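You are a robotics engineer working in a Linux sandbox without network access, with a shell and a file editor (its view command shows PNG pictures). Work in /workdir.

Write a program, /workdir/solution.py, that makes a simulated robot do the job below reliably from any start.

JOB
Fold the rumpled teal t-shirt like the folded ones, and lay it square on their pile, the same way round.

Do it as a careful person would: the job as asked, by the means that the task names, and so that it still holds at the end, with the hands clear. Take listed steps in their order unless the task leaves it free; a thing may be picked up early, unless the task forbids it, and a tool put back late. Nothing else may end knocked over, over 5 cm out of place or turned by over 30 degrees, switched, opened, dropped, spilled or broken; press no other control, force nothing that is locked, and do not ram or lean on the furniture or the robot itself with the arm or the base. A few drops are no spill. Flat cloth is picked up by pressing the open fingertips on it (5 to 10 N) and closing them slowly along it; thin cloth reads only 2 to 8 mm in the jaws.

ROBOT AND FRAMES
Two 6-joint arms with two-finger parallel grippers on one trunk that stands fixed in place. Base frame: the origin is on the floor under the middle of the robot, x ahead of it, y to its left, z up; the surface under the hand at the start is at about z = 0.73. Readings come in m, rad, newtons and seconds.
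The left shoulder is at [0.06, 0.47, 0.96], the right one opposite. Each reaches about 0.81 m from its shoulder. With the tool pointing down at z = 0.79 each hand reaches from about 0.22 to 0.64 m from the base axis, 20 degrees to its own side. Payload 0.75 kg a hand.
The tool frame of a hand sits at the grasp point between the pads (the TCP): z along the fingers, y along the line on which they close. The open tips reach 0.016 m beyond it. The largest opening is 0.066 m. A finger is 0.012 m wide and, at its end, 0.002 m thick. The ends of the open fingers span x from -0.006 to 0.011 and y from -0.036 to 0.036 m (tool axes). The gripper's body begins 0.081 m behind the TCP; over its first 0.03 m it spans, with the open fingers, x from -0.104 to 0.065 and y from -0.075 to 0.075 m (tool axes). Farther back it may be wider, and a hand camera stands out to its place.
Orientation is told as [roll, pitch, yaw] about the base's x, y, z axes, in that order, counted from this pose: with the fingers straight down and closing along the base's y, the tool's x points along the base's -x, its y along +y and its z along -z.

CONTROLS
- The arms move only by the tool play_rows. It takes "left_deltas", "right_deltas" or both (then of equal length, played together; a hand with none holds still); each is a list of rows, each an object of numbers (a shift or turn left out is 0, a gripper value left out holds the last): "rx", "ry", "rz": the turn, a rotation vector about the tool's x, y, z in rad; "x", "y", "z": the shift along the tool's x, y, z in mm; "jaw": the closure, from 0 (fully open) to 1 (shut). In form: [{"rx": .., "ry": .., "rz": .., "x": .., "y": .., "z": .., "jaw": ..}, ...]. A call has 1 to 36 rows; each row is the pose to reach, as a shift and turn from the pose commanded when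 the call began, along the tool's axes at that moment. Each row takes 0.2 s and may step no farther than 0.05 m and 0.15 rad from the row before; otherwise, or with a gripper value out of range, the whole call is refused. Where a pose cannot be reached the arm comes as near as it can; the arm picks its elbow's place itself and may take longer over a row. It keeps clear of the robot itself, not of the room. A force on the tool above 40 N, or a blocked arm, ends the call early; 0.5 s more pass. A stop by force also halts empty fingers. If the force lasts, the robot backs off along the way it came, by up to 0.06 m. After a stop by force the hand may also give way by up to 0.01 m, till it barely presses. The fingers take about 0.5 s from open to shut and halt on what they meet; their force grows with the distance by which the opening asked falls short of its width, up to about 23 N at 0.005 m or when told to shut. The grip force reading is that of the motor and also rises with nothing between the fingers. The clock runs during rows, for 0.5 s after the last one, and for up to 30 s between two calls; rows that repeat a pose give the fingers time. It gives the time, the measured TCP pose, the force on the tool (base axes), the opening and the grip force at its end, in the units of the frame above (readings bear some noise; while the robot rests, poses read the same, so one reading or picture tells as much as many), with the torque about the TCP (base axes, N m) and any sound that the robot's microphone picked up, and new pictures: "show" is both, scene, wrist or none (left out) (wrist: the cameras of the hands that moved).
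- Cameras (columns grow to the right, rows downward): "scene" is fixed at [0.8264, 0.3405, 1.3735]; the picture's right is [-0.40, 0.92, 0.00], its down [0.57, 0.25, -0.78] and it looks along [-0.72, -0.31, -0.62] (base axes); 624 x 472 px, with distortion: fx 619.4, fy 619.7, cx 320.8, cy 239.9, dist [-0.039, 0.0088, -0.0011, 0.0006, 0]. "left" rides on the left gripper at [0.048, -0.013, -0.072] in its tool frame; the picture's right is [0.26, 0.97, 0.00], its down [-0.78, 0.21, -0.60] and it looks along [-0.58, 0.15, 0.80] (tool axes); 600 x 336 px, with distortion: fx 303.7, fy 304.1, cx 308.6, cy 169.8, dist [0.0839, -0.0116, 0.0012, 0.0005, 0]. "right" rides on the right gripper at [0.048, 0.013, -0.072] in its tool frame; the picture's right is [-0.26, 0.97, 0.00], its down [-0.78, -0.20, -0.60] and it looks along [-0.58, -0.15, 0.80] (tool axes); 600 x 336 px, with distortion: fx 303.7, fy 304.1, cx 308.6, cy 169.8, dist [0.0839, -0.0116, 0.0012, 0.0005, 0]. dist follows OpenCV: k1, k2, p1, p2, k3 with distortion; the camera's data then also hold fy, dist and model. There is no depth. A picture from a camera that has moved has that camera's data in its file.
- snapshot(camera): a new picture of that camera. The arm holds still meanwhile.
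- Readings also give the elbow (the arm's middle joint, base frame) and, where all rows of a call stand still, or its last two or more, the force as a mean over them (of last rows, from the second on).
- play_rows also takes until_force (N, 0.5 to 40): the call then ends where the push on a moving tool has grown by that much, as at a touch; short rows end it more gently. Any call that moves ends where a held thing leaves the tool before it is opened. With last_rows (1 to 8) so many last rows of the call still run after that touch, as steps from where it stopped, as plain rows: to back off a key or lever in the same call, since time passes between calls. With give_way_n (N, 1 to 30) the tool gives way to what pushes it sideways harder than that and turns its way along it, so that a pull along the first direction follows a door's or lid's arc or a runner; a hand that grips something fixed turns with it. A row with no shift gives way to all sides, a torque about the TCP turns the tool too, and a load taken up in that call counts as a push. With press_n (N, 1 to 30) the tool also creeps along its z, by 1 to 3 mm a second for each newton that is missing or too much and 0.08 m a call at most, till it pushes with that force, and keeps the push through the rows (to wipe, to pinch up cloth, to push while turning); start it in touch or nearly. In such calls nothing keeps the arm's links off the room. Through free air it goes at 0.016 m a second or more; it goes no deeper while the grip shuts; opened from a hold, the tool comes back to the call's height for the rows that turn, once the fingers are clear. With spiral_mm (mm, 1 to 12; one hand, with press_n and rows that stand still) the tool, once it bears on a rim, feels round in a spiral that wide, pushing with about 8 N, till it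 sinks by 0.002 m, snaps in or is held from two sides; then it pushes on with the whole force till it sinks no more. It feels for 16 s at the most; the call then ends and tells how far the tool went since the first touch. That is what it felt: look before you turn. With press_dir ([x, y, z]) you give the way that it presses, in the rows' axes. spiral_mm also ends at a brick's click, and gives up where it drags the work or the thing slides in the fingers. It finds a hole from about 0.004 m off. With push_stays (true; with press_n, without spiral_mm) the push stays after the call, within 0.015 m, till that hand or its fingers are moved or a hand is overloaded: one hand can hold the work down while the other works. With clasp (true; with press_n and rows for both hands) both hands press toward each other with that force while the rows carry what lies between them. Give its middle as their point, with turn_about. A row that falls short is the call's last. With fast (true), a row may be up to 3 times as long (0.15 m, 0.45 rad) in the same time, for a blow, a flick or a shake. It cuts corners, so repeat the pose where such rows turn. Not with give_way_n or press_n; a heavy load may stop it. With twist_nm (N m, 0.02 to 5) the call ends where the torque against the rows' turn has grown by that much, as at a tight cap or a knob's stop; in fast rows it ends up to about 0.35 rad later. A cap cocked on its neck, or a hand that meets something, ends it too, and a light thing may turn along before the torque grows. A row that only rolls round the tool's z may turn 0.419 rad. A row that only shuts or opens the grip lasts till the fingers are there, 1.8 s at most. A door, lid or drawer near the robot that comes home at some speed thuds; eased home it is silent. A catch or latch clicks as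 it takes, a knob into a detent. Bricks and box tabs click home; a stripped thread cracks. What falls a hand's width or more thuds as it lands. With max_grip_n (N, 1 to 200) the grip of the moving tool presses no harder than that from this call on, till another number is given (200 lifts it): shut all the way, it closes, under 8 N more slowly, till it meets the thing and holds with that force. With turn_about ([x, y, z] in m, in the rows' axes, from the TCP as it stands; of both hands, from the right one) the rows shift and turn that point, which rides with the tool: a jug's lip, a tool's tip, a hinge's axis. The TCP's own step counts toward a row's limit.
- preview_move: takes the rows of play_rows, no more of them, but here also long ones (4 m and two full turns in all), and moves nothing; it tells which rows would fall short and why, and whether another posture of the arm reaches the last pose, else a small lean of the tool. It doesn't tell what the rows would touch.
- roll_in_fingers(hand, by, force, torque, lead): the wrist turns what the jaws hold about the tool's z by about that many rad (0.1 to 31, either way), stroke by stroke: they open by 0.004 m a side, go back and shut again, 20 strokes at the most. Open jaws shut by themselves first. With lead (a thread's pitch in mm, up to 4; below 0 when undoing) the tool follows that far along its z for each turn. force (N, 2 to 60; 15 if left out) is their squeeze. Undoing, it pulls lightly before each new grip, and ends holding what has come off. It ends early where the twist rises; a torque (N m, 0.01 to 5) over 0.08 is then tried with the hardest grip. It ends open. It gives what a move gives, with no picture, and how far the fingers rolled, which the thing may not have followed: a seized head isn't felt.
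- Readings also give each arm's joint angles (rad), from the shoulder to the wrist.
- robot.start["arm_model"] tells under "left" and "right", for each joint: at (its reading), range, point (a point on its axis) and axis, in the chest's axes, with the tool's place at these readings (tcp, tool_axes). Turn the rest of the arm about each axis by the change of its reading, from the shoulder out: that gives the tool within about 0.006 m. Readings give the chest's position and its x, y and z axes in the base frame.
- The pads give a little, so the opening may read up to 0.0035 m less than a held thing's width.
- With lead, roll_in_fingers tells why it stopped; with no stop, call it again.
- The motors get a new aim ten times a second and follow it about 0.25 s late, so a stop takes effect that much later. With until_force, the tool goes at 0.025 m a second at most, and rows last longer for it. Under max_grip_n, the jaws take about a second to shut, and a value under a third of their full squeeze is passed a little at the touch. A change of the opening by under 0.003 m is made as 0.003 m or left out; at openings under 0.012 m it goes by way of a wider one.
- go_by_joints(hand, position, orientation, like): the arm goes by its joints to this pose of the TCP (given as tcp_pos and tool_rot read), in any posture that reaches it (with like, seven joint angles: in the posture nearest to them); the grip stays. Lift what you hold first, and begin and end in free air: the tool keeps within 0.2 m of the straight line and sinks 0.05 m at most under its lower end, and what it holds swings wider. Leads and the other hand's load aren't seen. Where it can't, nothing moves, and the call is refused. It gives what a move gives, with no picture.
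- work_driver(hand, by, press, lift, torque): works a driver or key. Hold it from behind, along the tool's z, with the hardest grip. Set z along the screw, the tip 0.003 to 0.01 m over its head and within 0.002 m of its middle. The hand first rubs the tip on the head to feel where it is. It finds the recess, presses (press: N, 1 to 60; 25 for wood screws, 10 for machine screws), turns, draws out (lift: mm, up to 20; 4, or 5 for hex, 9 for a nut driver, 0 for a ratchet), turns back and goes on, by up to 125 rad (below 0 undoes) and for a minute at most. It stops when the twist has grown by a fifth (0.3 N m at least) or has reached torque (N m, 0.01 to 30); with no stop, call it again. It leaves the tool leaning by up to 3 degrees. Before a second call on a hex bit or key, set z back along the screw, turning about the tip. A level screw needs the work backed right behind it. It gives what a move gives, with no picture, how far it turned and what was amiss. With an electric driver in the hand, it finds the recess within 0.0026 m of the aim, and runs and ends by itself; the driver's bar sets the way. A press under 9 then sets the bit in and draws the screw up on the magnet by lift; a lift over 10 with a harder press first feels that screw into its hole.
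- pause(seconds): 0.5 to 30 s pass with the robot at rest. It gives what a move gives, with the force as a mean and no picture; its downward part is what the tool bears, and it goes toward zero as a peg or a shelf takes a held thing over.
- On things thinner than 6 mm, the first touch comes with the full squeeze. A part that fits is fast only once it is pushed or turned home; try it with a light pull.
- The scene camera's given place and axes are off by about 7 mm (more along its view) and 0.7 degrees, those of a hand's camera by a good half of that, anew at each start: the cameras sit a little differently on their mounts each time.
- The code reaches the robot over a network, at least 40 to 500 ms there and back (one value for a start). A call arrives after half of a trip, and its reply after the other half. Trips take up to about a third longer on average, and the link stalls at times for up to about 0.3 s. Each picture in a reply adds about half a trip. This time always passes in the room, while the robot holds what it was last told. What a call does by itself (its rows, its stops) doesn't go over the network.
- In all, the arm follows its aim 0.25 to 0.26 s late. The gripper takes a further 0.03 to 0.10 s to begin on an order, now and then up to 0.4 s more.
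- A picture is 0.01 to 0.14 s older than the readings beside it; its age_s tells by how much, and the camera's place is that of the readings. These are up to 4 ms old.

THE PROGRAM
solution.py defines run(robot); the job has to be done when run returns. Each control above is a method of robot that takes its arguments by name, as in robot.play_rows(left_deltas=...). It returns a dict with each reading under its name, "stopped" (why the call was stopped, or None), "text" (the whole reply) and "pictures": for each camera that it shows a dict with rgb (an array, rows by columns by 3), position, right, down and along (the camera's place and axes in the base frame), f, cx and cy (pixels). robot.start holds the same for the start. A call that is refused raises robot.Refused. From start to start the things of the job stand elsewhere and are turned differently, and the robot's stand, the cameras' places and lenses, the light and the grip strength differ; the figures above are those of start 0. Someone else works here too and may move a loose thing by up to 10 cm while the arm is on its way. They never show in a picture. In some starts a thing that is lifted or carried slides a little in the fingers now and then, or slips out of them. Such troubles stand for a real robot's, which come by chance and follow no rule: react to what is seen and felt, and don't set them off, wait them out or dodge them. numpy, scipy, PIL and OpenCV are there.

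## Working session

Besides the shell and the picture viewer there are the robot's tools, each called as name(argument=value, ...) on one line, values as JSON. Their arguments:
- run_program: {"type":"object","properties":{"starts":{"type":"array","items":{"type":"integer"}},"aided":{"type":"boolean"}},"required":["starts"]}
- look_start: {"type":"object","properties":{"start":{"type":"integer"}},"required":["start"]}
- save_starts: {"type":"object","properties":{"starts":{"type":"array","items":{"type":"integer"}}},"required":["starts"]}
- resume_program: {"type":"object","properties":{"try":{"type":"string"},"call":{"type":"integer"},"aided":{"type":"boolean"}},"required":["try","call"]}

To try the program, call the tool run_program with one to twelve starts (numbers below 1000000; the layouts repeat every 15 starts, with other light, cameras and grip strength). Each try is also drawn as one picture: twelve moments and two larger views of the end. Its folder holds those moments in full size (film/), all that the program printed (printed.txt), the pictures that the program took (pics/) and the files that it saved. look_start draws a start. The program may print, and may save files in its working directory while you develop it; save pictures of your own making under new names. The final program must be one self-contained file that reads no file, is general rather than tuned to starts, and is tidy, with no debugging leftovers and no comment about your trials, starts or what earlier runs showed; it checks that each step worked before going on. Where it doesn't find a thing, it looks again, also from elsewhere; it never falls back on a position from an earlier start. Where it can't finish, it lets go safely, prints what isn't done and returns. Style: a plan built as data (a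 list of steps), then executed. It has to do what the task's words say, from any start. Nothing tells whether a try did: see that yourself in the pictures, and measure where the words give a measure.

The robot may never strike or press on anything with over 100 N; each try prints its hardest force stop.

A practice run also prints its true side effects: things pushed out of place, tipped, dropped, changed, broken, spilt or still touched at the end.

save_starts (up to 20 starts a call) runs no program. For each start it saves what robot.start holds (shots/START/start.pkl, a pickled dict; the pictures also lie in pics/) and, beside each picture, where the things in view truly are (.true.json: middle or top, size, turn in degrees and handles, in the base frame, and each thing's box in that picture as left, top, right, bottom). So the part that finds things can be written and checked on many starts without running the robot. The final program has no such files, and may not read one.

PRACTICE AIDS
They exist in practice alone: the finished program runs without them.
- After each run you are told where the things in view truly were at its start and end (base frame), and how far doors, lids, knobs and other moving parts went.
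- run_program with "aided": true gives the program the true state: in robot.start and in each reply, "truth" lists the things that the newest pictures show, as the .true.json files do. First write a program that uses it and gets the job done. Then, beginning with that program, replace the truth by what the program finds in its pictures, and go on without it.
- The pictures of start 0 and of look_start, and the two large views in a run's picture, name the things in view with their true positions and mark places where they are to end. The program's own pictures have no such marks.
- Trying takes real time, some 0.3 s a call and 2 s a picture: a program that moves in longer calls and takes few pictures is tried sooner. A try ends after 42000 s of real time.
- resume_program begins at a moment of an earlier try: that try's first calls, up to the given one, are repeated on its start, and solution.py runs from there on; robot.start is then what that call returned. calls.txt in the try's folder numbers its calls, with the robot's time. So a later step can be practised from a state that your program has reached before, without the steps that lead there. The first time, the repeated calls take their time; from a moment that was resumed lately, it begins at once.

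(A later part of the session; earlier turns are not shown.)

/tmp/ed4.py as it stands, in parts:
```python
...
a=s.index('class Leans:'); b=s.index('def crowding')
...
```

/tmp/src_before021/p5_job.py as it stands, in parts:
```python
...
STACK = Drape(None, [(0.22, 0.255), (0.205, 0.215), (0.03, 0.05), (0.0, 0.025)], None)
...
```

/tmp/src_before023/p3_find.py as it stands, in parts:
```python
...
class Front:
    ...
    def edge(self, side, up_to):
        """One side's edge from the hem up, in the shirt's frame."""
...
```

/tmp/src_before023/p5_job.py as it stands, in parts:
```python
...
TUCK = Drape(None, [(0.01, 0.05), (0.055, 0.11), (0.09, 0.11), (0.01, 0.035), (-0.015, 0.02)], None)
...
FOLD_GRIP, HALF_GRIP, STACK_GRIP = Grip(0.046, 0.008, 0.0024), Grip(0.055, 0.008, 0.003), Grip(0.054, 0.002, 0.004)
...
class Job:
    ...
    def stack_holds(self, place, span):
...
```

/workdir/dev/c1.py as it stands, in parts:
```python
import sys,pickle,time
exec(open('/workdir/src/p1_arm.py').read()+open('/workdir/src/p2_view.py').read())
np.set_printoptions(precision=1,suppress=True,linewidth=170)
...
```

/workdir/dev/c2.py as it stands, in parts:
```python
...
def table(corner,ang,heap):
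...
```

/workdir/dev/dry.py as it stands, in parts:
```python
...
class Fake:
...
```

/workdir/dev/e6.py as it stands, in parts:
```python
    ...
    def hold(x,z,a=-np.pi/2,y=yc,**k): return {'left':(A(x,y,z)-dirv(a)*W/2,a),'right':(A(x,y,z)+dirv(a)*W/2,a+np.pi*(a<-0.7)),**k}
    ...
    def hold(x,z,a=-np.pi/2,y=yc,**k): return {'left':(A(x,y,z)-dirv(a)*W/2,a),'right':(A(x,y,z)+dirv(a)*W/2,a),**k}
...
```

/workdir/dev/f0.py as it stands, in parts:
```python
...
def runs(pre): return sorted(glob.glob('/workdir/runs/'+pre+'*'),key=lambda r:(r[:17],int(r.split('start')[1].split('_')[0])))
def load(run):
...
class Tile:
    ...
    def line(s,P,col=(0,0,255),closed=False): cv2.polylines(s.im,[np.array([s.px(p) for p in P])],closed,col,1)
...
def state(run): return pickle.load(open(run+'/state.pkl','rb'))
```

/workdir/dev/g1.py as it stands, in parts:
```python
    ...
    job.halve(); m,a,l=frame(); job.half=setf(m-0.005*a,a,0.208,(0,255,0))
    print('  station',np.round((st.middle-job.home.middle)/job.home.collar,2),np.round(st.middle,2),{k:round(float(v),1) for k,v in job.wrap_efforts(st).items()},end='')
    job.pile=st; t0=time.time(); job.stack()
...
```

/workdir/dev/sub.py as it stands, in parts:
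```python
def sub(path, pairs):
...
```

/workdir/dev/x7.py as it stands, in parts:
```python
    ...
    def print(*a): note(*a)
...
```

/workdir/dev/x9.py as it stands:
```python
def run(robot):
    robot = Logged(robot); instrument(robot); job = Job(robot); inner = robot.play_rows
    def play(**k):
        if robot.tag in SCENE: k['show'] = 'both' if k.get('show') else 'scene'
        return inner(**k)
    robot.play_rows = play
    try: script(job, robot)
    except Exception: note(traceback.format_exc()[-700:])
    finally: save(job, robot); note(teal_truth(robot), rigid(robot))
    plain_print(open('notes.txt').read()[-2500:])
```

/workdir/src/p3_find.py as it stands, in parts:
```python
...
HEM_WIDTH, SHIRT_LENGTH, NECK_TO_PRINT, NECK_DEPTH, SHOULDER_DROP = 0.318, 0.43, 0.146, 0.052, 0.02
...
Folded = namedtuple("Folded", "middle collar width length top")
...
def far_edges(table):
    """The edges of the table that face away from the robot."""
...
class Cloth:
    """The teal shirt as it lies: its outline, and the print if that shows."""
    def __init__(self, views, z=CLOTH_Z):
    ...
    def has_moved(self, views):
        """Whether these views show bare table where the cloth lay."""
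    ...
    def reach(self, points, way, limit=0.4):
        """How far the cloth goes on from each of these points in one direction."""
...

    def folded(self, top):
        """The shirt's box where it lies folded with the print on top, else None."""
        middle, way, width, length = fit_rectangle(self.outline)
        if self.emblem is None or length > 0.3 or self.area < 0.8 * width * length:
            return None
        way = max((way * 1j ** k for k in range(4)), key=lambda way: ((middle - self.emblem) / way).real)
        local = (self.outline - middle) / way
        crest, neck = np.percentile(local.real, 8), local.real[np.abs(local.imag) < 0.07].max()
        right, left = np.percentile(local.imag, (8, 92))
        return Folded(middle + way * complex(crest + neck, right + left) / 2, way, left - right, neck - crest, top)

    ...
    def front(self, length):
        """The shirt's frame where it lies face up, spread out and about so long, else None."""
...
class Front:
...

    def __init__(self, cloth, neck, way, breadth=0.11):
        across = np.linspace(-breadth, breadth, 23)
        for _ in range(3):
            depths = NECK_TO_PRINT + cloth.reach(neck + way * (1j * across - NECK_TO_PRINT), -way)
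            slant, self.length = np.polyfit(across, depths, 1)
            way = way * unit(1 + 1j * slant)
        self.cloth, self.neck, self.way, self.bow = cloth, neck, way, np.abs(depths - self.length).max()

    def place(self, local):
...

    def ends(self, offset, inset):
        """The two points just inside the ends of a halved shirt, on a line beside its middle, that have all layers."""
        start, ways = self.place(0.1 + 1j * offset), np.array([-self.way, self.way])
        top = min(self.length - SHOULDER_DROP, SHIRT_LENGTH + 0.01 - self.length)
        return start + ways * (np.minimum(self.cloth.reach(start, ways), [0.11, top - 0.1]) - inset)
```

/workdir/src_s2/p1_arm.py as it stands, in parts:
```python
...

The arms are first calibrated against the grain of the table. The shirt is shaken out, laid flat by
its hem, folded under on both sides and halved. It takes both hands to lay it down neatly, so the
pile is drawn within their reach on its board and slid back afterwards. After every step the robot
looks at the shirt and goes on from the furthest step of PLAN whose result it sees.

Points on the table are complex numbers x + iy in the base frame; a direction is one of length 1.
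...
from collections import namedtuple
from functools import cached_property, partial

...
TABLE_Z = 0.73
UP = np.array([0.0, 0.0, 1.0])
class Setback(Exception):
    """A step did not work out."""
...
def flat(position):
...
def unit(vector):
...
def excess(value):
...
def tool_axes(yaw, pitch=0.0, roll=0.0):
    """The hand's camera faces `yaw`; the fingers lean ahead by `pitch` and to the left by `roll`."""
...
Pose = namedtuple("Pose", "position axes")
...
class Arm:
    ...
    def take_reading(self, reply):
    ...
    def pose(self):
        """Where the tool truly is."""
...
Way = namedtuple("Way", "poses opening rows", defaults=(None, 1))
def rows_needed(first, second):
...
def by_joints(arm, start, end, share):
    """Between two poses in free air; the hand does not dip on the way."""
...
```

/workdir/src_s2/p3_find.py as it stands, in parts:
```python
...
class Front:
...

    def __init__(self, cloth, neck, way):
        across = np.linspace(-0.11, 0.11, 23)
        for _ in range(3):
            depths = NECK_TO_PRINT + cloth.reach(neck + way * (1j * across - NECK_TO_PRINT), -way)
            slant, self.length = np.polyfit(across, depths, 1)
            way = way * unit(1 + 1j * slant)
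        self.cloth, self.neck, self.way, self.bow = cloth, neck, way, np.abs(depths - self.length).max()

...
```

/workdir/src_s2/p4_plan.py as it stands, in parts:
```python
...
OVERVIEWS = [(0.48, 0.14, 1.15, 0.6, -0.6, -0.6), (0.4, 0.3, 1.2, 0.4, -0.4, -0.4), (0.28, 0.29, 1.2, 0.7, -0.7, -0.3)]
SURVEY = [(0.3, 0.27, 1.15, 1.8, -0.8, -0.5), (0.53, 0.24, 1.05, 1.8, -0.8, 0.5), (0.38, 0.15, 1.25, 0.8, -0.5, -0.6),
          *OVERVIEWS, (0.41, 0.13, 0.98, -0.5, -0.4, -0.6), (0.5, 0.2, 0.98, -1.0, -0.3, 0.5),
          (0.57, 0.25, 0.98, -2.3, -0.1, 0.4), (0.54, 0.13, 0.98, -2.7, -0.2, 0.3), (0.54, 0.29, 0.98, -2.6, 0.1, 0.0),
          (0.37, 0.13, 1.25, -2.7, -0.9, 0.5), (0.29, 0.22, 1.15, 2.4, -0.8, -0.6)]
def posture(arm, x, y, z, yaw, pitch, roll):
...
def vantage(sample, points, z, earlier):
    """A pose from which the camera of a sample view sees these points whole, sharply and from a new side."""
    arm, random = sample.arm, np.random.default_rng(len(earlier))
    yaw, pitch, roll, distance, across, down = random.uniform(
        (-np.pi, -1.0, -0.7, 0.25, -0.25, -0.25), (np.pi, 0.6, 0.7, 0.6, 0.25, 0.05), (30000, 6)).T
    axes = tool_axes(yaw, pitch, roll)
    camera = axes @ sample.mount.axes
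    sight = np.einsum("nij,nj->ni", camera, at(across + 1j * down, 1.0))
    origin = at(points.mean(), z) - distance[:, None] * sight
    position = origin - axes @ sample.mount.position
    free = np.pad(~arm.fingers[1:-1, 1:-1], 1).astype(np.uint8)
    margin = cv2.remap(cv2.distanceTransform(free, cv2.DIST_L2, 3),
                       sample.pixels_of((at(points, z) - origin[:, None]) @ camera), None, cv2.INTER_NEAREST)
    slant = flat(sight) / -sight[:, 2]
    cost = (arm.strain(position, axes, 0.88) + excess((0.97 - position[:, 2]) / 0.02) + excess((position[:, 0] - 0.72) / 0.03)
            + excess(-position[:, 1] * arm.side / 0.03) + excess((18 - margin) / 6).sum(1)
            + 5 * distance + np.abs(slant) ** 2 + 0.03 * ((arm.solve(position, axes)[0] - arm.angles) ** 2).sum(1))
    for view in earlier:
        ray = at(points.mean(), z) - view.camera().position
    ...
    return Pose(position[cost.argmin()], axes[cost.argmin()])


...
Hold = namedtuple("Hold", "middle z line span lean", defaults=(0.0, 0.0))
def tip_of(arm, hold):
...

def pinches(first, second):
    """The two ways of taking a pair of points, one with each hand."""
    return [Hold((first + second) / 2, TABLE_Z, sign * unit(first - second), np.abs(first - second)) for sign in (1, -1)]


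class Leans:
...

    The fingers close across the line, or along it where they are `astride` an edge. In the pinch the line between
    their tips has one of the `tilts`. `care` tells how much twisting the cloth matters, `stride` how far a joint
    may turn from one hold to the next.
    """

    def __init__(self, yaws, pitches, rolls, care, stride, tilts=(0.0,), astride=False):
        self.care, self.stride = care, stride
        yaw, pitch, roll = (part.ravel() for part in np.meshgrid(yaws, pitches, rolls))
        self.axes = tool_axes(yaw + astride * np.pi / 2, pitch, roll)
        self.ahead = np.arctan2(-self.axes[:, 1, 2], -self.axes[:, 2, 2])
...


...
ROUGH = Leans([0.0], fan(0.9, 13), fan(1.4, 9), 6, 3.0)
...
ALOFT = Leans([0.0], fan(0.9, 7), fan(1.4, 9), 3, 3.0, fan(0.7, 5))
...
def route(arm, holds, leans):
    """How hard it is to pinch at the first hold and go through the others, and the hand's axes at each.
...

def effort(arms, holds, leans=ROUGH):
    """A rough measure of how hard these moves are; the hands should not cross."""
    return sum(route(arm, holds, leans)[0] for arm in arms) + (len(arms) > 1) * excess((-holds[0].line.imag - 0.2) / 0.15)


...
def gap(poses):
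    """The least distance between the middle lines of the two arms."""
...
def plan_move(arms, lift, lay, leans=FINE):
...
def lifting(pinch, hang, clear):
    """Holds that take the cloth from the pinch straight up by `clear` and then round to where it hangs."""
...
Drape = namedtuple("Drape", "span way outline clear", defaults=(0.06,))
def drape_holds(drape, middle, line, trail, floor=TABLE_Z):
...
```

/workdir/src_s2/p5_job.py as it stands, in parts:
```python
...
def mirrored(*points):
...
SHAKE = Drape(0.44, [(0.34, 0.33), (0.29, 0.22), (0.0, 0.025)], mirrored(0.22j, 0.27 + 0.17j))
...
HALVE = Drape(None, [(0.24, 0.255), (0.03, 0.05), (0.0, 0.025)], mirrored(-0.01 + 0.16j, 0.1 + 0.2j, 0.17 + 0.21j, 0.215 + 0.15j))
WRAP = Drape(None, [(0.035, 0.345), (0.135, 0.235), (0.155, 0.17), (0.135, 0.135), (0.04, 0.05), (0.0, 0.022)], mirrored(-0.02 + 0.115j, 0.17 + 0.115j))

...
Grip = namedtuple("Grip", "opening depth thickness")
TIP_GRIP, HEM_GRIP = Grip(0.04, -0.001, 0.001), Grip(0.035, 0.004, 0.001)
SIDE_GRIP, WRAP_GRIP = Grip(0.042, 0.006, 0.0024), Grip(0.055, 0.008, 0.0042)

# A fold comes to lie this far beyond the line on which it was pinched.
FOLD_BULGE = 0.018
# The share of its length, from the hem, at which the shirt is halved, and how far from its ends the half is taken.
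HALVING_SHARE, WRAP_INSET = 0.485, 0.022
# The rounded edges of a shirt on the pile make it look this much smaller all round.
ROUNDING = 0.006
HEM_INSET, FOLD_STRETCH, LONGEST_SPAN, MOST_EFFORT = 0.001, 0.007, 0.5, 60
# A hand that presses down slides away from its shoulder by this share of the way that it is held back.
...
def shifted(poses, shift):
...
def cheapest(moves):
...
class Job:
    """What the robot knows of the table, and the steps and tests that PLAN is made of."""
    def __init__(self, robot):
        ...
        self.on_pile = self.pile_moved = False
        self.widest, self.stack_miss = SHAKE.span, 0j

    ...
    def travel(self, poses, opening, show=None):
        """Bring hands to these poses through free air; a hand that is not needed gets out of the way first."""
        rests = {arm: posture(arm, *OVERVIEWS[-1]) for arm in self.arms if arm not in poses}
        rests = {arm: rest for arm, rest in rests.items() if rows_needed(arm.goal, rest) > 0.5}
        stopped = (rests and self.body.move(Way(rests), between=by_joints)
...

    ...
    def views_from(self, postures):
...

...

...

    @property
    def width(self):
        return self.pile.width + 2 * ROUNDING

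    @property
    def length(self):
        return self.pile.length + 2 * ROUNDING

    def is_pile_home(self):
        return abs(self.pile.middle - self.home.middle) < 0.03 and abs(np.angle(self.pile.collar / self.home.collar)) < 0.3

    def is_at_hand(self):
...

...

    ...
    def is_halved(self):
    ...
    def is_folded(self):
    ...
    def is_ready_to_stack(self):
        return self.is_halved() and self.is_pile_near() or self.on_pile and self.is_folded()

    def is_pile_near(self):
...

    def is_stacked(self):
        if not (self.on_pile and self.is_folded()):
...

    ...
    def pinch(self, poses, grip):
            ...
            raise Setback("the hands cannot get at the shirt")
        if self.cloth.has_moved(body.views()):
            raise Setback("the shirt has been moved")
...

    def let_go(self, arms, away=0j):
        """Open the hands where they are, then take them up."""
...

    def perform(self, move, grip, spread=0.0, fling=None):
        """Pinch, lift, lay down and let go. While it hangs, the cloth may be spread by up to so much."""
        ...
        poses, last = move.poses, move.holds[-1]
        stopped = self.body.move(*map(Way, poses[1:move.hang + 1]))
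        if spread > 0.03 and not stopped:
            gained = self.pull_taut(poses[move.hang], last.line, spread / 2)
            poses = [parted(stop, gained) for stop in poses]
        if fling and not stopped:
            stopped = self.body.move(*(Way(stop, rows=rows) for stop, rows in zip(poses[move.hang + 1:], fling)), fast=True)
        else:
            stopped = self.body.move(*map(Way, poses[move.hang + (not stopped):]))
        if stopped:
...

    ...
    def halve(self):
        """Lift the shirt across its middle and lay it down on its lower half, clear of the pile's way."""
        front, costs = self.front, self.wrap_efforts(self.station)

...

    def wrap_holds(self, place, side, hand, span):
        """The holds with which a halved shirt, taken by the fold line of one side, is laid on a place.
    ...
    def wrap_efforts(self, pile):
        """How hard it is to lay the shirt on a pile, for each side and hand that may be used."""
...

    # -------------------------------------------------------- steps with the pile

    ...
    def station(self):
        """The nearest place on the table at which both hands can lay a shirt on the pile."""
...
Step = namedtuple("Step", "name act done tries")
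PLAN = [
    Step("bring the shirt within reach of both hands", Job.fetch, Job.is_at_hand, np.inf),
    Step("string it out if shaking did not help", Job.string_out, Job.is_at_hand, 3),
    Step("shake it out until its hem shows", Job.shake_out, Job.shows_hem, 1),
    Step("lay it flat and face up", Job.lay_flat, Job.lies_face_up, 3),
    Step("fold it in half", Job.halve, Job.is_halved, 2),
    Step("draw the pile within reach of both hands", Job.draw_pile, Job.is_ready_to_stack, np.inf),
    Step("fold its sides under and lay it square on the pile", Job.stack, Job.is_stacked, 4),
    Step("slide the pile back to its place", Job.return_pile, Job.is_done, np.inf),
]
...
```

resume_program(try="023_start115", call=62, aided=true)

```text
start 115: the program ran to its end; ended at 265 s after 17 calls; force stops 0; side effects: pile board was pushed out of place; picture: runs/027_start115/film.png
truly, at the start (base frame, m): small teal t-shirt middle [0.431, 0.09, 0.762], its own corners (two of the hem, then the upper outer ends) [[0.356, 0.118, 0.731], [0.426, 0.096, 0.731], [0.436, -0.02, 0.731], [0.412, 0.183, 0.731]], the middle of its top edge [0.498, 0.036, 0.735], 21% lying open; folded orange t-shirt middle [0.479, -0.411, 0.769], turned -93.0 degrees; folded yellow t-shirt middle [0.489, -0.411, 0.748], turned -95.0 degrees; linen board middle [0.484, -0.407, 0.734], turned -94.0 degrees
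truly, at the end (base frame, m): small teal t-shirt middle [0.383, -0.159, 0.78], its own corners (two of the hem, then the upper outer ends) [[0.477, -0.061, 0.752], [0.454, -0.202, 0.787], [0.419, -0.154, 0.78], [0.418, 0.034, 0.738]], the middle of its top edge [0.502, -0.187, 0.781], 41% lying open; folded orange t-shirt middle [0.396, -0.153, 0.769], turned -96.0 degrees; folded yellow t-shirt middle [0.406, -0.155, 0.748], turned -98.0 degrees; linen board middle [0.401, -0.147, 0.734], turned -98.0 degrees
  [3] 1min A 0.077 hem half L 0.240 hw 0.158 0.170 bow 0.002 emb -0.001 over -0.002
    pile (0.395-0.154j) -6 b[0.401, -0.147]-98 o[0.396, -0.153]-96
    cost 4.4 [0.4 +0.13j 0.38-0.25j] [ 87. 174.]
    grip [0.0056, 0.0061]
    held [0.0046, 0.0055]
  [16] 14min A 0.049 pkg 0.215x0.268 out 0.007 off (-0.013+0.008j) 1.63
front (0.112-0.021j) (-0.032-0.031j) 0.231 0.06 0.1245 0.098
ends 0.0863322375241507 [-0.101+0.052j  0.063+0.062j]
    cost 6.2 [0.38-0.09j 0.38-0.1j ] [177. 174.]
    grip [0.0438, 0.0578]
, Grip(0.052, 0.008, 0.0042)); job.look()
    ~~~~~~~~~~~^^^^^^^^^^^^^^^^^^^^^^^^^^^^^^^^^^
  File "solution.py", line 1571, in outer
    try: return inner(job, *a, **k)
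                ~~~~~^^^^^^^^^^^^^^
  File "solution.py", line 1268, in perform
    self.pinch(move.poses[0], grip)
    ~~~~~~~~~~^^^^^^^^^^^^^^^^^^^^^
  File "solution.py", line 1571, in outer
    try: return inner(job, *a, **k)
                ~~~~~^^^^^^^^^^^^^^
  File "solution.py", line 1229, in pinch
    self.travel(shifted(poses, 0.14 * UP), grip.opening)
    ~~~~~~~~~~~^^^^^^^^^^^^^^^^^^^^^^^^^^^^^^^^^^^^^^^^^
  File "solution.py", line 1092, in travel
    raise Setback(stopped)
<run_path>.Setback: a hand fell short

{'centre': [0.383, -0.159, 0.78], 'corners': [[0.278, -0.269, 0.79], [0.49, -0.284, 0.784], [0.412, 0.042, 0.737], [0.288, -0.029, 0.76]], 'top_z': 0.803, 'neck': [0.502, -0.187, 0.781]} b[0.401, -0.147]-98 o[0.396, -0.153]-96
```

```bash
cd /workdir; tail -8 runs/027_start115/trace.txt | head -3 | cut -c1-100; grep '^\[1[4-7]\]' runs/027_start115/trace.txt | cut -c1-900; python - <<'EOF'
import pickle
log=pickle.load(open('/workdir/runs/027_start115/log.pkl','rb')); print(log[-1]['text'][:1500]); print(log[-2]['right_joint angles'],log[-2]['left_joint angles'])
EOF
```

```text
  File "solution.py", line 1229, in pinch
    self.travel(shifted(poses, 0.14 * UP), grip.opening)
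    ~~~~~~~~~~~^^^^^^^^^^^^^^^^^^^^^^^^^^^^^^^^^^^^^^^^^
[14] look n=8 t=253.1 real=822 r:[ 0.237 -0.275  1.109] e=[-0.28   1.24   0.596] F=[8.1, 2.2, 3.8] w=0.066 right
[15] look n=17 t=257.6 real=836 r:[ 0.498 -0.366  1.148] e=[-8.003  3.388  2.686] F=[-8.2, 0.2, -4.4] w=0.066 right
[16] look n=15 t=261.7 real=849 r:[0.177 0.005 1.147] e=[-4.434  1.899  0.472] F=[0.3, -13.1, -8.7] w=0.066 right
[17] tuck n=14 t=265.0 real=857 l:[ 0.294 -0.087  0.941] e=[104.698 168.739 124.637] F=[-2.2, 29.0, -7.0] w=0.0438 r:[ 0.467 -0.098  0.94 ] e=[-96.524  69.765  75.839] F=[-19.5, -27.1, -6.6] w=0.0578 left hand out of reach, approached as far as the arm can:row 9 (row 9: the arm would meet the other arm; short by 0.03 m and 0.07 rad) right hand out of reach, approached as far as the arm can:row 9 (row 9: the arm would meet the other arm; short by 0.01 m and 0.035 rad) scene
time_s: 265.0
left_tcp_pos: [0.3988, 0.0915, 1.0541]
left_tool_rot: [-0.054, 0.07, 0.419]
left_ft_force: [-2.2, 29.0, -7.0]
left_moment: [-0.67, 0.86, 0.38]
left_gripper_width: 0.0438
left_grasp_force: 0.1
left_joint angles: [0.808, 0.567, 0.0, 0.763, 0.086, 1.785, 1.246]
left_elbow: [0.2059, 0.3171, 1.1809]
left hand out of reach, approached as far as the arm can: row 9 (row 9: the arm would meet the other arm; short by 0.03 m and 0.07 rad)
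right_tcp_pos: [0.367, -0.0314, 1.007]
right_tool_rot: [0.014, -0.136, -0.442]
right_ft_force: [-19.5, -27.1, -6.6]
right_moment: [1.17, -1.18, 0.34]
right_gripper_width: 0.0578
right_grasp_force: 0.0
right_joint angles: [1.009, 0.667, 0.0, 0.752, -0.133, 1.691, 1.431]
right_elbow: [0.184, -0.2729, 1.1591]
right hand out of reach, approached as far as the arm can: row 9 (row 9: the arm would meet the other arm; short by 0.01 m and 0.035 rad)
left joints allow a turn about the tool's z of: [0.0, -0.349]
right joints allow a turn about the tool's z of: [1.571, -4.363]
chest position: [0.0001, -0.0001, 0.9601]
chest axes: [[1.0, 0.0, 0.0], [0.0, 1.0, 0.0], [0.0, 0.0, 1.0]]
[1.553, 0.237, 0.0, 1.101, -0.541, 1.489, 2.808] [0.173, -0.244, 0.0, 1.581, 0.803, 1.922, 1.255]
```

```bash
cd /workdir; python - <<'EOF'
exec(open('dev/sub.py').read())
sub('p5_job.py',[('''        """Bring hands to these poses through free air; a hand that is not needed gets out of the way first."""
        rests = {arm: posture(arm, *OVERVIEWS[-1]) for arm in self.arms if arm not in poses}
''','''        """Bring hands to these poses through free air; a hand that is not needed, or might meet the other, rests first."""
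        gaps = [gap({arm: by_joints(arm, arm.goal, pose, share) for arm, pose in poses.items()}) for share in np.linspace(0, 1, 9)]
        close = min(gaps) < min(0.2, gaps[0], gaps[-1])
        rests = {arm: posture(arm, *OVERVIEWS[-1]) for arm in self.arms if close or arm not in poses}
''')])
EOF
cat > dev/f20.py <<'EOF'
exec(open('/workdir/dev/f0.py').read())
log,arms,views=load(runs('027')[0])
G={a:Pose(*log[17]['goal'][a.name]) for a in arms}
for nm,S in (('from look',{a:Pose(*log[16]['goal'][a.name]) for a in arms}),('rest',{a:posture(a,*OVERVIEWS[-1]) for a in arms})):
    print(nm,np.array([gap({a:by_joints(a,S[a],G[a],s) for a in arms}) for s in np.linspace(0,1,9)]))
P=[{a:posture(a,*n) for a in arms} for n in [OVERVIEWS[-1]]+SURVEY+OVERVIEWS]
for S,G in zip(P,P[1:]):
    g=[gap({a:by_joints(a,S[a],G[a],s) for a in arms}) for s in np.linspace(0,1,9)]; print(round(min(g),2),min(g)<min(0.2,g[0],g[-1]),end=' ')
EOF
python dev/f20.py;  bash dev/mk.sh x7.py x9.py y.py
```

```text
from look [0.308 0.279 0.243 0.199 0.145 0.091 0.069 0.106 0.173]
rest [0.58  0.535 0.477 0.407 0.33  0.252 0.185 0.152 0.173]
0.54 False 0.42 False 0.3 False 0.28 False 0.28 False 0.58 False 0.26 False 0.21 False 0.21 False 0.26 False 0.26 False 0.26 False 0.26 False 0.26 False 0.28 False 0.58 False 
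```

resume_program(try="023_start115", call=62, aided=true)

```text
start 115: the program ran to its end; ended at 276 s after 19 calls; force stops 0; side effects: pile board was pushed out of place; picture: runs/028_start115/film.png
truly, at the start (base frame, m): small teal t-shirt middle [0.431, 0.09, 0.762], its own corners (two of the hem, then the upper outer ends) [[0.356, 0.118, 0.731], [0.426, 0.096, 0.731], [0.436, -0.02, 0.731], [0.412, 0.183, 0.731]], the middle of its top edge [0.498, 0.036, 0.735], 21% lying open; folded orange t-shirt middle [0.479, -0.411, 0.769], turned -93.0 degrees; folded yellow t-shirt middle [0.489, -0.411, 0.748], turned -95.0 degrees; linen board middle [0.484, -0.407, 0.734], turned -94.0 degrees
truly, at the end (base frame, m): small teal t-shirt middle [0.382, -0.159, 0.781], its own corners (two of the hem, then the upper outer ends) [[0.476, -0.063, 0.755], [0.442, -0.226, 0.794], [0.412, -0.166, 0.78], [0.416, 0.033, 0.738]], the middle of its top edge [0.5, -0.187, 0.781], 41% lying open; folded orange t-shirt middle [0.396, -0.153, 0.769], turned -96.0 degrees; folded yellow t-shirt middle [0.406, -0.155, 0.748], turned -98.0 degrees; linen board middle [0.401, -0.147, 0.734], turned -98.0 degrees
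  [3] 1min A 0.077 hem half L 0.240 hw 0.160 0.170 bow 0.003 emb -0.001 over -0.002
    pile (0.394-0.154j) -6 b[0.401, -0.147]-98 o[0.396, -0.153]-96
    cost 4.4 [0.39+0.13j 0.38-0.25j] [ 87. 174.]
    grip [0.0086, 0.0062]
    held [0.0047, 0.0058]
  [16] 17min A 0.051 pkg 0.219x0.280 out 0.008 off (-0.009+0.019j) 1.64
front (0.117-0.029j) (-0.034-0.033j) 0.234 0.11 0.15 0.078
ends 0.09 [-0.1  +0.039j  0.058+0.055j]
    cost 10.2 [0.38-0.1j  0.38-0.09j] [-180.  174.]
    grip [0.0521, 0.0536]
607, in run
    try: script(job, robot)
         ~~~~~~^^^^^^^^^^^^
  File "solution.py", line 1636, in script
    job.perform(move, Grip(0.052, 0.008, 0.0042)); job.look()
    ~~~~~~~~~~~^^^^^^^^^^^^^^^^^^^^^^^^^^^^^^^^^^
  File "solution.py", line 1573, in outer
    try: return inner(job, *a, **k)
                ~~~~~^^^^^^^^^^^^^^
  File "solution.py", line 1270, in perform
    self.pinch(move.poses[0], grip)
    ~~~~~~~~~~^^^^^^^^^^^^^^^^^^^^^
  File "solution.py", line 1573, in outer
    try: return inner(job, *a, **k)
                ~~~~~^^^^^^^^^^^^^^
  File "solution.py", line 1235, in pinch
    raise Setback("the shirt has been moved")
<run_path>.Setback: the shirt has been moved

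{'centre': [0.382, -0.159, 0.781], 'corners': [[0.287, -0.029, 0.76], [0.279, -0.27, 0.789], [0.492, -0.279, 0.787], [0.409, 0.041, 0.737]], 'top_z': 0.806, 'neck': [0.5, -0.187, 0.781]} b[0.401, -0.147]-98 o[0.396, -0.153]-96
```

```bash
cd /workdir; grep -h -o "stopped:.*" runs/0{1,2}*/trace.txt | cut -c1-70 | sed 's/[0-9.]\+/N/g' | sort | uniq -c | sort -rn | head; echo; grep -l "left the" runs/*/trace.txt; grep -h "left the" runs/*/trace.txt | cut -c1-330; echo; python - <<'EOF'
import glob,re
n=0;lost=[]
for f in sorted(glob.glob('/workdir/runs/0[12]*/notes.txt')):
    L=open(f).read().split('\n'); g=None; step=''
    for l in L:
        if l and l[0]!=' ' and l[0]!='{': step=l
        if l.startswith('    grip'): g=eval(l[9:])
        if l.startswith('    held') and g and max(g)<0.02:
            h=eval(l[9:]); n+=1
            if len(h)==len(g) and min(h)<0.0012: lost.append((f[14:26],step[:10],g,h))
            g=None
print(n); [print(x) for x in lost]
EOF
```

```text
     11 stopped:stopped in row N (right hand): the force on the tool passed it
      7 stopped:stopped in row N (left hand): the force on the tool passed its
      4 stopped:stopped in row N (left hand): the force on the tool changed by
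      3 stopped:stopped in row N (left hand): the force on the tool passed it
      2 stopped:stopped in row N (right hand): the held thing left the tool; t
      2 stopped:stopped in row N (right hand): the force on the tool passed i
      2 stopped:stopped in row N (left hand): the arm was blocked (arm near th
      1 stopped:stopped in row N (right hand): the force on the tool changed b
      1 stopped:stopped in row N (right hand): the arm was blocked (arm near t
      1 stopped:stopped in row N (left hand): the held thing left the tool; th

runs/019_start110/trace.txt
runs/020_start105/trace.txt
runs/023_start111/trace.txt
[25] trial n=9 t=84.2 real=1703 l:[0.459 0.064 0.748] e=[ 4.006 -3.922  6.439] F=[10.7, -12.5, 1.2] w=0.0057 r:[ 0.518 -0.107  0.735] e=[ 7.22   6.232 20.871] F=[-1.8, -1.2, 2.6] w=0.0049 stopped:stopped in row 8 (right hand): the held thing left the tool; the commanded pose is now the measured one stopped in row 8 (right hand):
## 1 {'left': {'depth': np.float64(-0.001), 'pitch': np.float64(0.15), 'opening': np.float64(0.025), 'rows': 5, 'straddle': False, 'F': 1.2, 'z': np.float64(0.7943745426456372), 'w': 0.0}, 'right': {'depth': np.float64(0.012), 'pitch': np.float64(0.7), 'opening': np.float64(0.025), 'rows': 5, 'straddle': False, 'F': 2.6, 'z': np
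[119] shake_out n=11 t=406.2 real=4837 l:[0.388 0.423 0.77 ] e=[282.102 -64.973 228.91 ] F=[3.3, 0.4, 0.4] w=0.0034 r:[ 0.286 -0.073  0.771] e=[282.81  -65.233 230.435] F=[0.8, 0.4, 0.3] w=0.0007 stopped:stopped in row 3 (right hand): the held thing left the tool; the commanded pose is now the measured one stops so far:6, the ha
[66] stack n=24 t=211.0 real=1700 l:[ 0.225 -0.08   1.129] e=[ 312.762  255.525 -250.755] F=[-4.1, 0.7, -1.3] w=0.0 r:[ 0.417 -0.111  1.13 ] e=[  98.386  106.981 -266.46 ] F=[-6.2, -6.2, -1.1] w=0.006 stopped:stopped in row 4 (left hand): the held thing left the tool; the commanded pose is now the measured one stopped in row 4 (

183
('018_start107', 'lay_flat', [0.0018, 0.0], [0.0018, 0.0])
('018_start113', 'fold_side', [0.0, 0.0022], [0.0, 0.0022])
('018_start115', 'lay_flat', [0.0, 0.0], [0.0, 0.0])
('018_start115', 'lay_flat', [0.0, 0.0018], [0.0, 0.0018])
('018_start115', 'lay_flat', [0.0, 0.0028], [0.0, 0.0028])
('018_start115', 'lay_flat', [0.0, 0.0016], [0.0, 0.0016])
('018_start116', 'lay_flat', [0.0, 0.0024], [0.0, 0.0024])
('018_start116', 'lay_flat', [0.0012, 0.0024], [0.001, 0.0022])
('018_start116', 'lay_flat', [0.0014, 0.0024], [0.001, 0.0022])
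('020_start105', 'shake_out', [0.0036, 0.0034], [0.0034, 0.0007])
('020_start115', 'fold_side', [0.0038, 0.0], [0.0038, 0.0])
('020_start115', 'fold_side', [0.0043, 0.0], [0.0043, 0.0])
('020_start115', 'fold_side', [0.0044, 0.0], [0.0044, 0.0])
('020_start115', 'fold_side', [0.005, 0.0], [0.005, 0.0])
('020_start115', 'fold_side', [0.0066, 0.0], [0.0066, 0.0])
('020_start115', 'fold_side', [0.0065, 0.0], [0.0065, 0.0])
('020_start116', 'fold_side', [0.0, 0.0029], [0.0, 0.0029])
('020_start116', 'fold_side', [0.0, 0.0041], [0.0, 0.0041])
('020_start116', 'fold_side', [0.0, 0.0041], [0.0, 0.0041])
('020_start116', 'fold_side', [0.0, 0.0046], [0.0, 0.0046])
('020_start116', 'fold_side', [0.0, 0.0041], [0.0, 0.0041])
('023_start111', 'halve', [0.0088, 0.0061], [0.0, 0.0053])
```

```bash
cd /workdir; cat > dev/f19.py <<'EOF'
# where the fingertips were after each pinch, against the aim before pressing: radial (away from the shoulder), tangential, z
exec(open('/workdir/dev/f0.py').read())
for r in [r for p in sys.argv[1].split(',') for r in runs(p)]:
    log,arms,views=load(r)
    for i in range(2,len(log)):
        o,p=log[i],log[i-1]
        if 'goal' not in p: continue
        s=''
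        for a in arms:
            if o[a.name+'_gripper_width']<0.015 and p[a.name+'_gripper_width']>0.025 and o['goal'][a.name][0][2]<0.81:
                g=p['goal'][a.name]; aim=g[0]+0.016*g[1][:,2]; a.take_reading(o); q=a.pose(); t=q.position+0.016*q.axes[:,2]
                u=unit(flat(aim-a.shoulder)); m=flat(t-aim)/u; a.take_reading(p); q0=a.pose(); m0=(q0.position-g[0])
                s+=f"  {a.name[0]} R {abs(flat(aim-a.shoulder)):.2f} lean {(flat(g[1][:,2])/u).real:+.1f} pre {1000*(flat(m0)/u).real:+.0f},{1000*m0[2]:+.0f} miss {1000*m.real:+.0f},{1000*m.imag:+.0f} z {1000*(t[2]-0.73):.0f} F {o[a.name+'_ft_force'][2]:.0f} w {1000*o[a.name+'_gripper_width']:.1f}"
        if s: print(r[14:].replace('_start','/'),o['tag'][:5],s)
EOF
python dev/f19.py 023,024,025,026,027,028 | grep -v shake
```

```text
023/105 lay_f   l R 0.57 lean +0.2 pre +4,+12 miss +3,+4 z 6 F 10 w 2.0  r R 0.67 lean +0.5 pre +4,+6 miss +4,-0 z 7 F 8 w 2.0
023/105 halve   l R 0.55 lean +0.0 pre -1,-0 miss +6,+2 z 1 F 12 w 4.3  r R 0.58 lean +0.1 pre +1,+2 miss +5,+1 z 3 F 11 w 3.8
023/105 wrap   l R 0.56 lean -0.0 pre +3,-1 miss +6,+2 z 2 F 16 w 6.8  r R 0.59 lean +0.4 pre -0,-3 miss +6,+0 z 7 F 12 w 7.7
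023/105 wrap   l R 0.53 lean -0.0 pre -0,-2 miss +8,+1 z 4 F 16 w 8.1  r R 0.56 lean +0.3 pre +2,+2 miss +7,-5 z 8 F 16 w 6.7
023/105 wrap   l R 0.50 lean +0.0 pre -0,+0 miss +8,+3 z 2 F 13 w 7.9  r R 0.57 lean +0.0 pre -0,-0 miss +7,-6 z 5 F 17 w 8.1
023/106 lay_f   l R 0.56 lean +0.1 pre -3,+4 miss +1,-1 z 2 F 14 w 3.4  r R 0.60 lean +0.2 pre -0,-1 miss +1,+2 z 3 F 9 w 2.7
023/106 halve   l R 0.52 lean -0.1 pre +1,-3 miss +4,+2 z 5 F 14 w 3.2  r R 0.50 lean +0.1 pre +3,+0 miss +4,-0 z 4 F 15 w 5.5
023/106 stack   l R 0.40 lean +0.1 pre +1,-1 miss +9,+2 z 7 F 21 w 6.1  r R 0.61 lean +0.1 pre -1,-5 miss +8,-0 z 5 F 13 w 6.9
023/107 lay_f   l R 0.57 lean +0.0 pre -1,-1 miss +2,-1 z 1 F 9 w 2.2  r R 0.54 lean +0.1 pre +1,-1 miss +3,+1 z 2 F 12 w 1.8
023/107 halve   l R 0.50 lean -0.0 pre +1,+1 miss +5,-2 z 1 F 14 w 5.0  r R 0.50 lean -0.1 pre -1,+1 miss +4,+0 z 3 F 14 w 4.0
023/107 wrap   l R 0.55 lean +0.2 pre +0,+0 miss +7,+0 z 5 F 14 w 6.4  r R 0.57 lean -0.0 pre -0,+0 miss +6,+1 z 4 F 15 w 6.0
023/107 wrap   l R 0.58 lean +0.3 pre -1,-1 miss +9,-4 z 7 F 13 w 6.8  r R 0.54 lean +0.0 pre -1,+0 miss +8,-0 z 6 F 18 w 7.6
023/107 wrap   l R 0.59 lean +0.3 pre +0,+2 miss +8,-4 z 7 F 15 w 8.6  r R 0.50 lean +0.0 pre +1,+0 miss +8,+1 z 6 F 20 w 7.4
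023/111 lay_f   l R 0.57 lean +0.0 pre -1,-3 miss +2,-1 z 1 F 10 w 2.6  r R 0.59 lean +0.1 pre -4,-3 miss +3,+2 z 2 F 9 w 2.9
023/111 halve   l R 0.50 lean -0.3 pre +4,+2 miss +3,+2 z 5 F 11 w 4.9  r R 0.49 lean -0.0 pre +7,+1 miss +3,+1 z 2 F 14 w 4.3
023/111 stack   l R 0.57 lean +0.2 pre -3,+0 miss +6,-1 z 6 F 14 w 8.8  r R 0.66 lean +0.4 pre +24,+8 miss +5,+3 z 5 F 8 w 6.1
023/113 lay_f   l R 0.57 lean -0.0 pre -4,+3 miss +1,+0 z 1 F 11 w 2.5  r R 0.60 lean +0.3 pre +1,-2 miss +1,+2 z 3 F 6 w 1.8
023/113 halve   l R 0.46 lean -0.0 pre +2,+1 miss +6,-0 z 1 F 18 w 4.0  r R 0.55 lean -0.0 pre -2,+3 miss +5,+2 z 2 F 13 w 4.7
023/113 wrap   l R 0.44 lean +0.0 pre +3,-5 miss +6,+3 z 3 F 18 w 8.3  r R 0.52 lean +0.0 pre +0,-1 miss +6,+1 z 4 F 18 w 5.8
023/113 wrap   l R 0.55 lean +0.3 pre -3,+1 miss +5,+4 z 6 F 14 w 5.4  r R 0.51 lean +0.0 pre +2,-0 miss +9,+1 z 4 F 14 w 5.8
023/113 wrap   l R 0.49 lean +0.0 pre +0,+1 miss +7,+6 z 5 F 17 w 8.3  r R 0.50 lean +0.0 pre -1,+1 miss +7,-1 z 4 F 16 w 5.8
023/115 lay_f   l R 0.59 lean +0.1 pre -2,+0 miss +3,-2 z 2 F 10 w 2.6  r R 0.57 lean -0.0 pre +2,+1 miss +2,+2 z 3 F 12 w 2.3
023/115 halve   l R 0.55 lean -0.1 pre +1,+1 miss +5,+1 z 3 F 11 w 4.6  r R 0.53 lean +0.2 pre -2,-2 miss +5,+1 z 5 F 12 w 4.6
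023/115 stack   l R 0.44 lean +0.2 pre +2,+1 miss +7,-4 z 5 F 19 w 5.4  r R 0.60 lean +0.1 pre -1,-7 miss +8,-4 z 4 F 12 w 4.7
024/115 stack   l R 0.43 lean +0.3 pre +3,+11 miss +3,-2 z 7 F 20 w 6.1  r R 0.61 lean +0.3 pre +5,+7 miss +2,+0 z 6 F 11 w 6.5
025/115 stack   l R 0.43 lean +0.0 pre +4,+12 miss +5,-2 z 6 F 16 w 3.8  r R 0.62 lean +0.3 pre +4,+7 miss +1,+2 z 6 F 12 w 5.9
026/115 stack   l R 0.43 lean +0.3 pre +4,+11 miss +1,-5 z 7 F 21 w 4.6  r R 0.62 lean +0.3 pre +5,+7 miss +1,+0 z 5 F 12 w 7.8
027/115 stack   l R 0.43 lean +0.3 pre +3,+11 miss +3,-3 z 7 F 19 w 5.6  r R 0.62 lean +0.3 pre +5,+8 miss +2,+1 z 6 F 12 w 6.1
028/115 stack   l R 0.43 lean +0.3 pre +4,+12 miss +3,-2 z 7 F 18 w 8.6  r R 0.62 lean +0.3 pre +5,+8 miss +2,+2 z 6 F 12 w 6.2
```

```bash
cd /workdir; python - <<'EOF'
exec(open('dev/sub.py').read())
s=open('src/p3_find.py').read()
i=s.index("\n    def ends(self, offset, inset):"); s=s[:i]
open('src/p3_find.py','w').write(s)
sub('p3_find.py',[("    def __init__(self, cloth, neck, way, breadth=0.11):\n        across = np.linspace(-breadth, breadth, 23)\n","    def __init__(self, cloth, neck, way):\n        across = np.linspace(-0.11, 0.11, 23)\n"),
("    def folded(self, top):",'''    def ends(self, way, offset, inset):
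        """The points just inside the ends of a halved shirt, on a line beside its print, at which it has all layers."""
        start, depth = self.emblem + 1j * way * offset, self.reach(self.emblem, -way)
        below, above = self.reach(start, np.array([-way, way]))
        below = np.clip(below, depth - 0.01, depth + 0.01)
        above = min(above, NECK_TO_PRINT - SHOULDER_DROP, SHIRT_LENGTH + 0.01 - NECK_TO_PRINT - depth - below)
        return start + way * np.array([inset - below, above - inset])

    def folded(self, top):''')])
s=open('src/p5_job.py').read()
a=s.index("    def wrap_holds(self"); b=s.index("    # -------------------------------------------------------- steps with the pile")
s=s[:a]+'''    def stack_holds(self, pile, side, hand, span):
        """The holds with which a halved shirt, taken by the fold line of one side, is laid on a pile.

        `hand` is 1 if the left hand has the collar's end, else -1. The shirt is laid so far to that side
        that the other fold line comes to lie where it can be pinched.
        """
        middle = pile.middle + pile.collar * (STACK_AHEAD + 1j * side * (2 * self.fold_line - self.pinch_line - FOLD_BULGE))
        return drape_holds(STACK._replace(span=span + FOLD_STRETCH), middle, hand * pile.collar, side * hand, pile.top)

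    def tuck_holds(self, pile, side, hand, span, ahead=STACK_AHEAD):
        """The holds with which the side that hangs over a pile's edge is folded under."""
        middle = pile.middle + pile.collar * (ahead + 1j * side * (self.fold_line - FOLD_BULGE - 0.004))
        return drape_holds(TUCK._replace(span=span + FOLD_STRETCH), middle, hand * pile.collar, side * hand, pile.top)

    def stack_efforts(self, pile):
        """How hard it is to fold the shirt onto a pile, for each first side and hand that may be used."""
        pile, span = pile._replace(collar=pile.collar + 0 * pile.middle), self.length - 0.068
        return {(side, hand): effort(self.arms, self.stack_holds(pile, side, hand, span)[::-1], ALOFT)
                + effort(self.arms, self.tuck_holds(pile, -side, hand, span)[::-1])
                for side in (1, -1) for hand in (1, -1)}

    def stack_effort(self, pile):
        return np.min(list(self.stack_efforts(pile).values()), 0)

    def stack(self):
        """Lift the halved shirt by one side's fold line and draw it onto the pile, so that this side folds under."""
        half, moves = self.half, []
        for side in (1, -1):
            for hand, pinch in zip((-1, 1), pinches(*half.cloth.ends(half.way, side * self.fold_line, END_INSET))):
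                holds = self.stack_holds(self.pile, side, hand, pinch.span)
                move = plan_move(self.arms, lifting(pinch, holds[0], STACK.clear), holds)
                afterwards = effort(self.arms, self.tuck_holds(self.pile, -side, hand, pinch.span)[::-1])
                moves.append(move._replace(cost=move.cost + afterwards + crossing(pinch)))
        self.perform(cheapest(moves), FOLD_GRIP)
        self.on_pile = True

    def tuck(self):
        """Lift the side that hangs over the pile's edge by its fold line and lay it down folded under."""
        pile, side, moves = self.pile, self.loose_side(), []
        offset = min(self.fold_line, self.pinch_line - side * ((self.cloth.emblem - pile.middle) / pile.collar).imag)
        for hand, pinch in zip((-1, 1), pinches(*self.cloth.ends(pile.collar, side * offset, END_INSET), pile.top)):
            holds = self.tuck_holds(pile, side, hand, pinch.span, ((pinch.middle - pile.middle) / pile.collar).real)
            moves.append(plan_move(self.arms, lifting(pinch, holds[0], TUCK.clear), holds))
        self.perform(cheapest(moves), FOLD_GRIP)

'''+s[b:]
open('src/p5_job.py','w').write(s)
sub('p5_job.py',[
("WRAP = Drape(None, [(0.035, 0.345), (0.135, 0.235), (0.155, 0.17), (0.135, 0.135), (0.04, 0.05), (0.0, 0.022)], mirrored(-0.02 + 0.115j, 0.17 + 0.115j))",
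 "STACK = Drape(None, [(0.3, 0.31), (0.14, 0.15), (0.04, 0.05), (0.0, 0.022)], None, 0.25)\nTUCK = Drape(None, STACK.way[1:], None, 0.04)"),
("SIDE_GRIP, WRAP_GRIP = Grip(0.042, 0.006, 0.0024), Grip(0.055, 0.008, 0.0042)","SIDE_GRIP, FOLD_GRIP = Grip(0.042, 0.006, 0.0024), Grip(0.054, 0.008, 0.0042)"),
("# A fold comes to lie this far beyond the line on which it was pinched.\nFOLD_BULGE = 0.018","# A fold comes to lie this far beyond the fingertips that held it.\nFOLD_BULGE = 0.026"),
("HALVING_SHARE, WRAP_INSET = 0.485, 0.022","HALVING_SHARE, END_INSET = 0.485, 0.022\n# How far toward the pile's collar the middle between the hands is set down.\nSTACK_AHEAD = -0.009"),
("HEM_INSET, FOLD_STRETCH, LONGEST_SPAN, MOST_EFFORT = 0.001, 0.007,","HEM_INSET, FOLD_STRETCH, LONGEST_SPAN, MOST_EFFORT = 0.001, 0.009,"),
("    def is_pile_home(self):",'''    @property
    def fold_line(self):
        """How far from its middle the shirt's sides are folded."""
        return self.width / 2 - 0.004

    @property
    def pinch_line(self):
        """How far from the pile's middle a pinch still has both fingers on it."""
        return self.pile.width / 2 - FOLD_GRIP.opening / 2 - 0.005

    def is_pile_home(self):'''),
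("        return self.is_halved() and self.is_pile_near() or self.on_pile and self.is_folded()\n","        return self.is_halved() and self.is_pile_near()\n"),
("    def is_stacked(self):",'''    def loose_side(self):
        """The side on which the shirt hangs over the pile's edge while its other side is folded under, else 0."""
        emblem, pile = self.cloth.emblem, self.pile
        if self.on_pile and emblem is not None and abs(emblem - pile.middle - pile.collar * (self.length / 2 - NECK_TO_PRINT)) < 0.06:
            rows = emblem + pile.collar * np.linspace(-0.06, 0.1, 17)
            over = {side: self.cloth.reach(rows, 1j * side * pile.collar) - self.fold_line for side in (1, -1)}
            for side in over:
                if over[side].max() > 0.03 > np.abs(over[-side]).max():
                    return side
        return 0

    def is_stacked(self):'''),
("        if self.cloth.has_moved(body.views()):","        if not self.on_pile and self.cloth.has_moved(body.views()):"),
("        front, costs = self.front, self.wrap_efforts(self.station)","        front, costs = self.front, self.stack_efforts(self.station)"),
("        self.widest, self.stack_miss = SHAKE.span, 0j","        self.widest = SHAKE.span"),
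('''    Step("fold its sides under and lay it square on the pile", Job.stack, Job.is_stacked, 4),
''','''    Step("lay it on the pile with one side folded under", Job.stack, Job.loose_side, 3),
    Step("fold the other side under", Job.tuck, Job.is_stacked, 3),
'''),
('''        stopped = self.body.move(*map(Way, poses[1:move.hang + 1]))
        if spread > 0.03 and not stopped:
''','''        stopped = self.body.move(*map(Way, poses[1:move.hang + 1]))
        if stopped:
            self.put_back(poses[:move.hang + 1])
            raise Setback(stopped)
        if spread > 0.03:
'''),
('''        if fling and not stopped:
''','''        if fling:
'''),
("poses[move.hang + (not stopped):]","poses[move.hang + 1:]"),
("    def perform(self, move, grip",'''    def put_back(self, poses):
        """Go back along a lift that was cut short, and let go where it began."""
        reached = np.argmin([sum(rows_needed(arm.goal, pose) for arm, pose in stop.items()) for stop in poses])
        self.body.move(*map(Way, poses[1:reached][::-1]), Way(shifted(poses[0], 0.02 * UP)))
        self.let_go(poses[0])

    def perform(self, move, grip'''),
])
sub('p4_plan.py',[
("def pinches(first, second):","def pinches(first, second, z=TABLE_Z):"),
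("Hold((first + second) / 2, TABLE_Z, sign","Hold((first + second) / 2, z, sign"),
('''def effort(arms, holds, leans=ROUGH):
    """A rough measure of how hard these moves are; the hands should not cross."""
    return sum(route(arm, holds, leans)[0] for arm in arms) + (len(arms) > 1) * excess((-holds[0].line.imag - 0.2) / 0.15)
''','''def crossing(hold):
    """Grows from 0 as the hands cross over."""
    return excess((-hold.line.imag - 0.2) / 0.15)


def effort(arms, holds, leans=ROUGH):
    """A rough measure of how hard these moves are."""
    return sum(route(arm, holds, leans)[0] for arm in arms) + (len(arms) > 1) * crossing(holds[0])
'''),
('''    The fingers close across the line, or along it where they are `astride` an edge. In the pinch the line between
    their tips has one of the `tilts`. `care` tells how much twisting the cloth matters, `stride` how far a joint
    may turn from one hold to the next.
''','''    The fingers close across the line. In the pinch the line between their tips has one of the `tilts`.
    `care` tells how much twisting the cloth matters, `stride` how far a joint may turn from one hold to the next.
'''),
("tilts=(0.0,), astride=False):","tilts=(0.0,)):"),
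("tool_axes(yaw + astride * np.pi / 2, pitch, roll)","tool_axes(yaw, pitch, roll)"),
])
sub('p1_arm.py',[("import cached_property, partial","import cached_property"),
('''The arms are first calibrated against the grain of the table. The shirt is shaken out, laid flat by
its hem, folded under on both sides and halved. It takes both hands to lay it down neatly, so the
pile is drawn within their reach on its board and slid back afterwards. After every step the robot
looks at the shirt and goes on from the furthest step of PLAN whose result it sees.
''','''The arms are first calibrated against the grain of the table. The shirt is shaken out, laid flat by
its hem and halved; its sides are folded under as it is laid on the pile. That takes both hands, so
the pile is drawn within their reach on its board and slid back afterwards. After every step the
robot looks at the shirt and goes on from the furthest step of PLAN whose result it sees.
''')])
EOF
sed -i 's/job.wrap_efforts/job.stack_efforts/' dev/g1.py
cat > dev/f20.py <<'EOF'
exec(open('/workdir/dev/f0.py').read())
sys.path.insert(0,'/workdir/dev'); from dry import Fake
for r in ('026','027','028'):
    log,arms,views=load(runs(r)[0]); S=state(runs(r)[0]); P=Folded(*S['pile']); V=views(14,15,16)
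    job=Job(Fake(globals(),log[0])); job.table=S['table']; job.pile=P; job.home=Folded(*S['home']); job.on_pile=True; job.cloth=Cloth(V,P.top+0.018); job.package=job.cloth.folded(job.cloth.z)
    for a in job.arms: a.walls=far_edges(job.table)
    job.views_from(OVERVIEWS[-1:]); M=[]; job.perform=lambda m,g: M.append(m)
    print([s.done(job) for s in PLAN]); job.tuck(); m=M[0]; h=m.holds[0]
    print(round(m.cost,1),np.round([(flat(tip_of(a,h))-P.middle)/P.collar for a in job.arms],3),[(np.round((h.middle-P.middle)/P.collar,3),round(h.z-P.top,3)) for h in m.holds[1:]])
    C=Cloth(views(1,2,3),0.74); H=C.front(0.225); print('  half',np.round((C.ends(H.way,-0.09,0.022)-H.place(0))/H.way,3))
t=time.time(); print(job.station.middle, job.is_pile_near(), time.time()-t)
EOF
python dev/f20.py
```

```text
[False, False, False, False, False, False, 1, False, False]
3.5 [-0.088+0.057j  0.072+0.057j] [(np.complex128(-0.008+0.057j), np.float64(0.04)), (np.complex128(-0.008+0.011j), np.float64(0.087)), (np.complex128(-0.008-0.034j), np.float64(0.122)), (np.complex128(-0.008-0.079j), np.float64(0.15)), (np.complex128(-0.008+0.021j), np.float64(0.05)), (np.complex128(-0.008+0.061j), np.float64(0.022))]
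  half [0.023-0.092j 0.184-0.092j]
[False, False, False, False, False, False, 1, False, False]
5.7 [-0.101+0.056j  0.063+0.056j] [(np.complex128(-0.019+0.056j), np.float64(0.04)), (np.complex128(-0.019+0.011j), np.float64(0.087)), (np.complex128(-0.019-0.034j), np.float64(0.122)), (np.complex128(-0.019-0.08j), np.float64(0.15)), (np.complex128(-0.019+0.02j), np.float64(0.05)), (np.complex128(-0.019+0.06j), np.float64(0.022))]
  half [0.022-0.091j 0.185-0.091j]
[False, False, False, False, False, False, 1, False, False]
3.8 [-0.098+0.056j  0.068+0.056j] [(np.complex128(-0.015+0.056j), np.float64(0.04)), (np.complex128(-0.015+0.011j), np.float64(0.087)), (np.complex128(-0.015-0.034j), np.float64(0.122)), (np.complex128(-0.015-0.08j), np.float64(0.15)), (np.complex128(-0.015+0.02j), np.float64(0.05)), (np.complex128(-0.015+0.06j), np.float64(0.022))]
  half [0.023-0.091j 0.185-0.091j]
(0.397096750649099-0.008632259394464381j) False 4.5848541259765625
```

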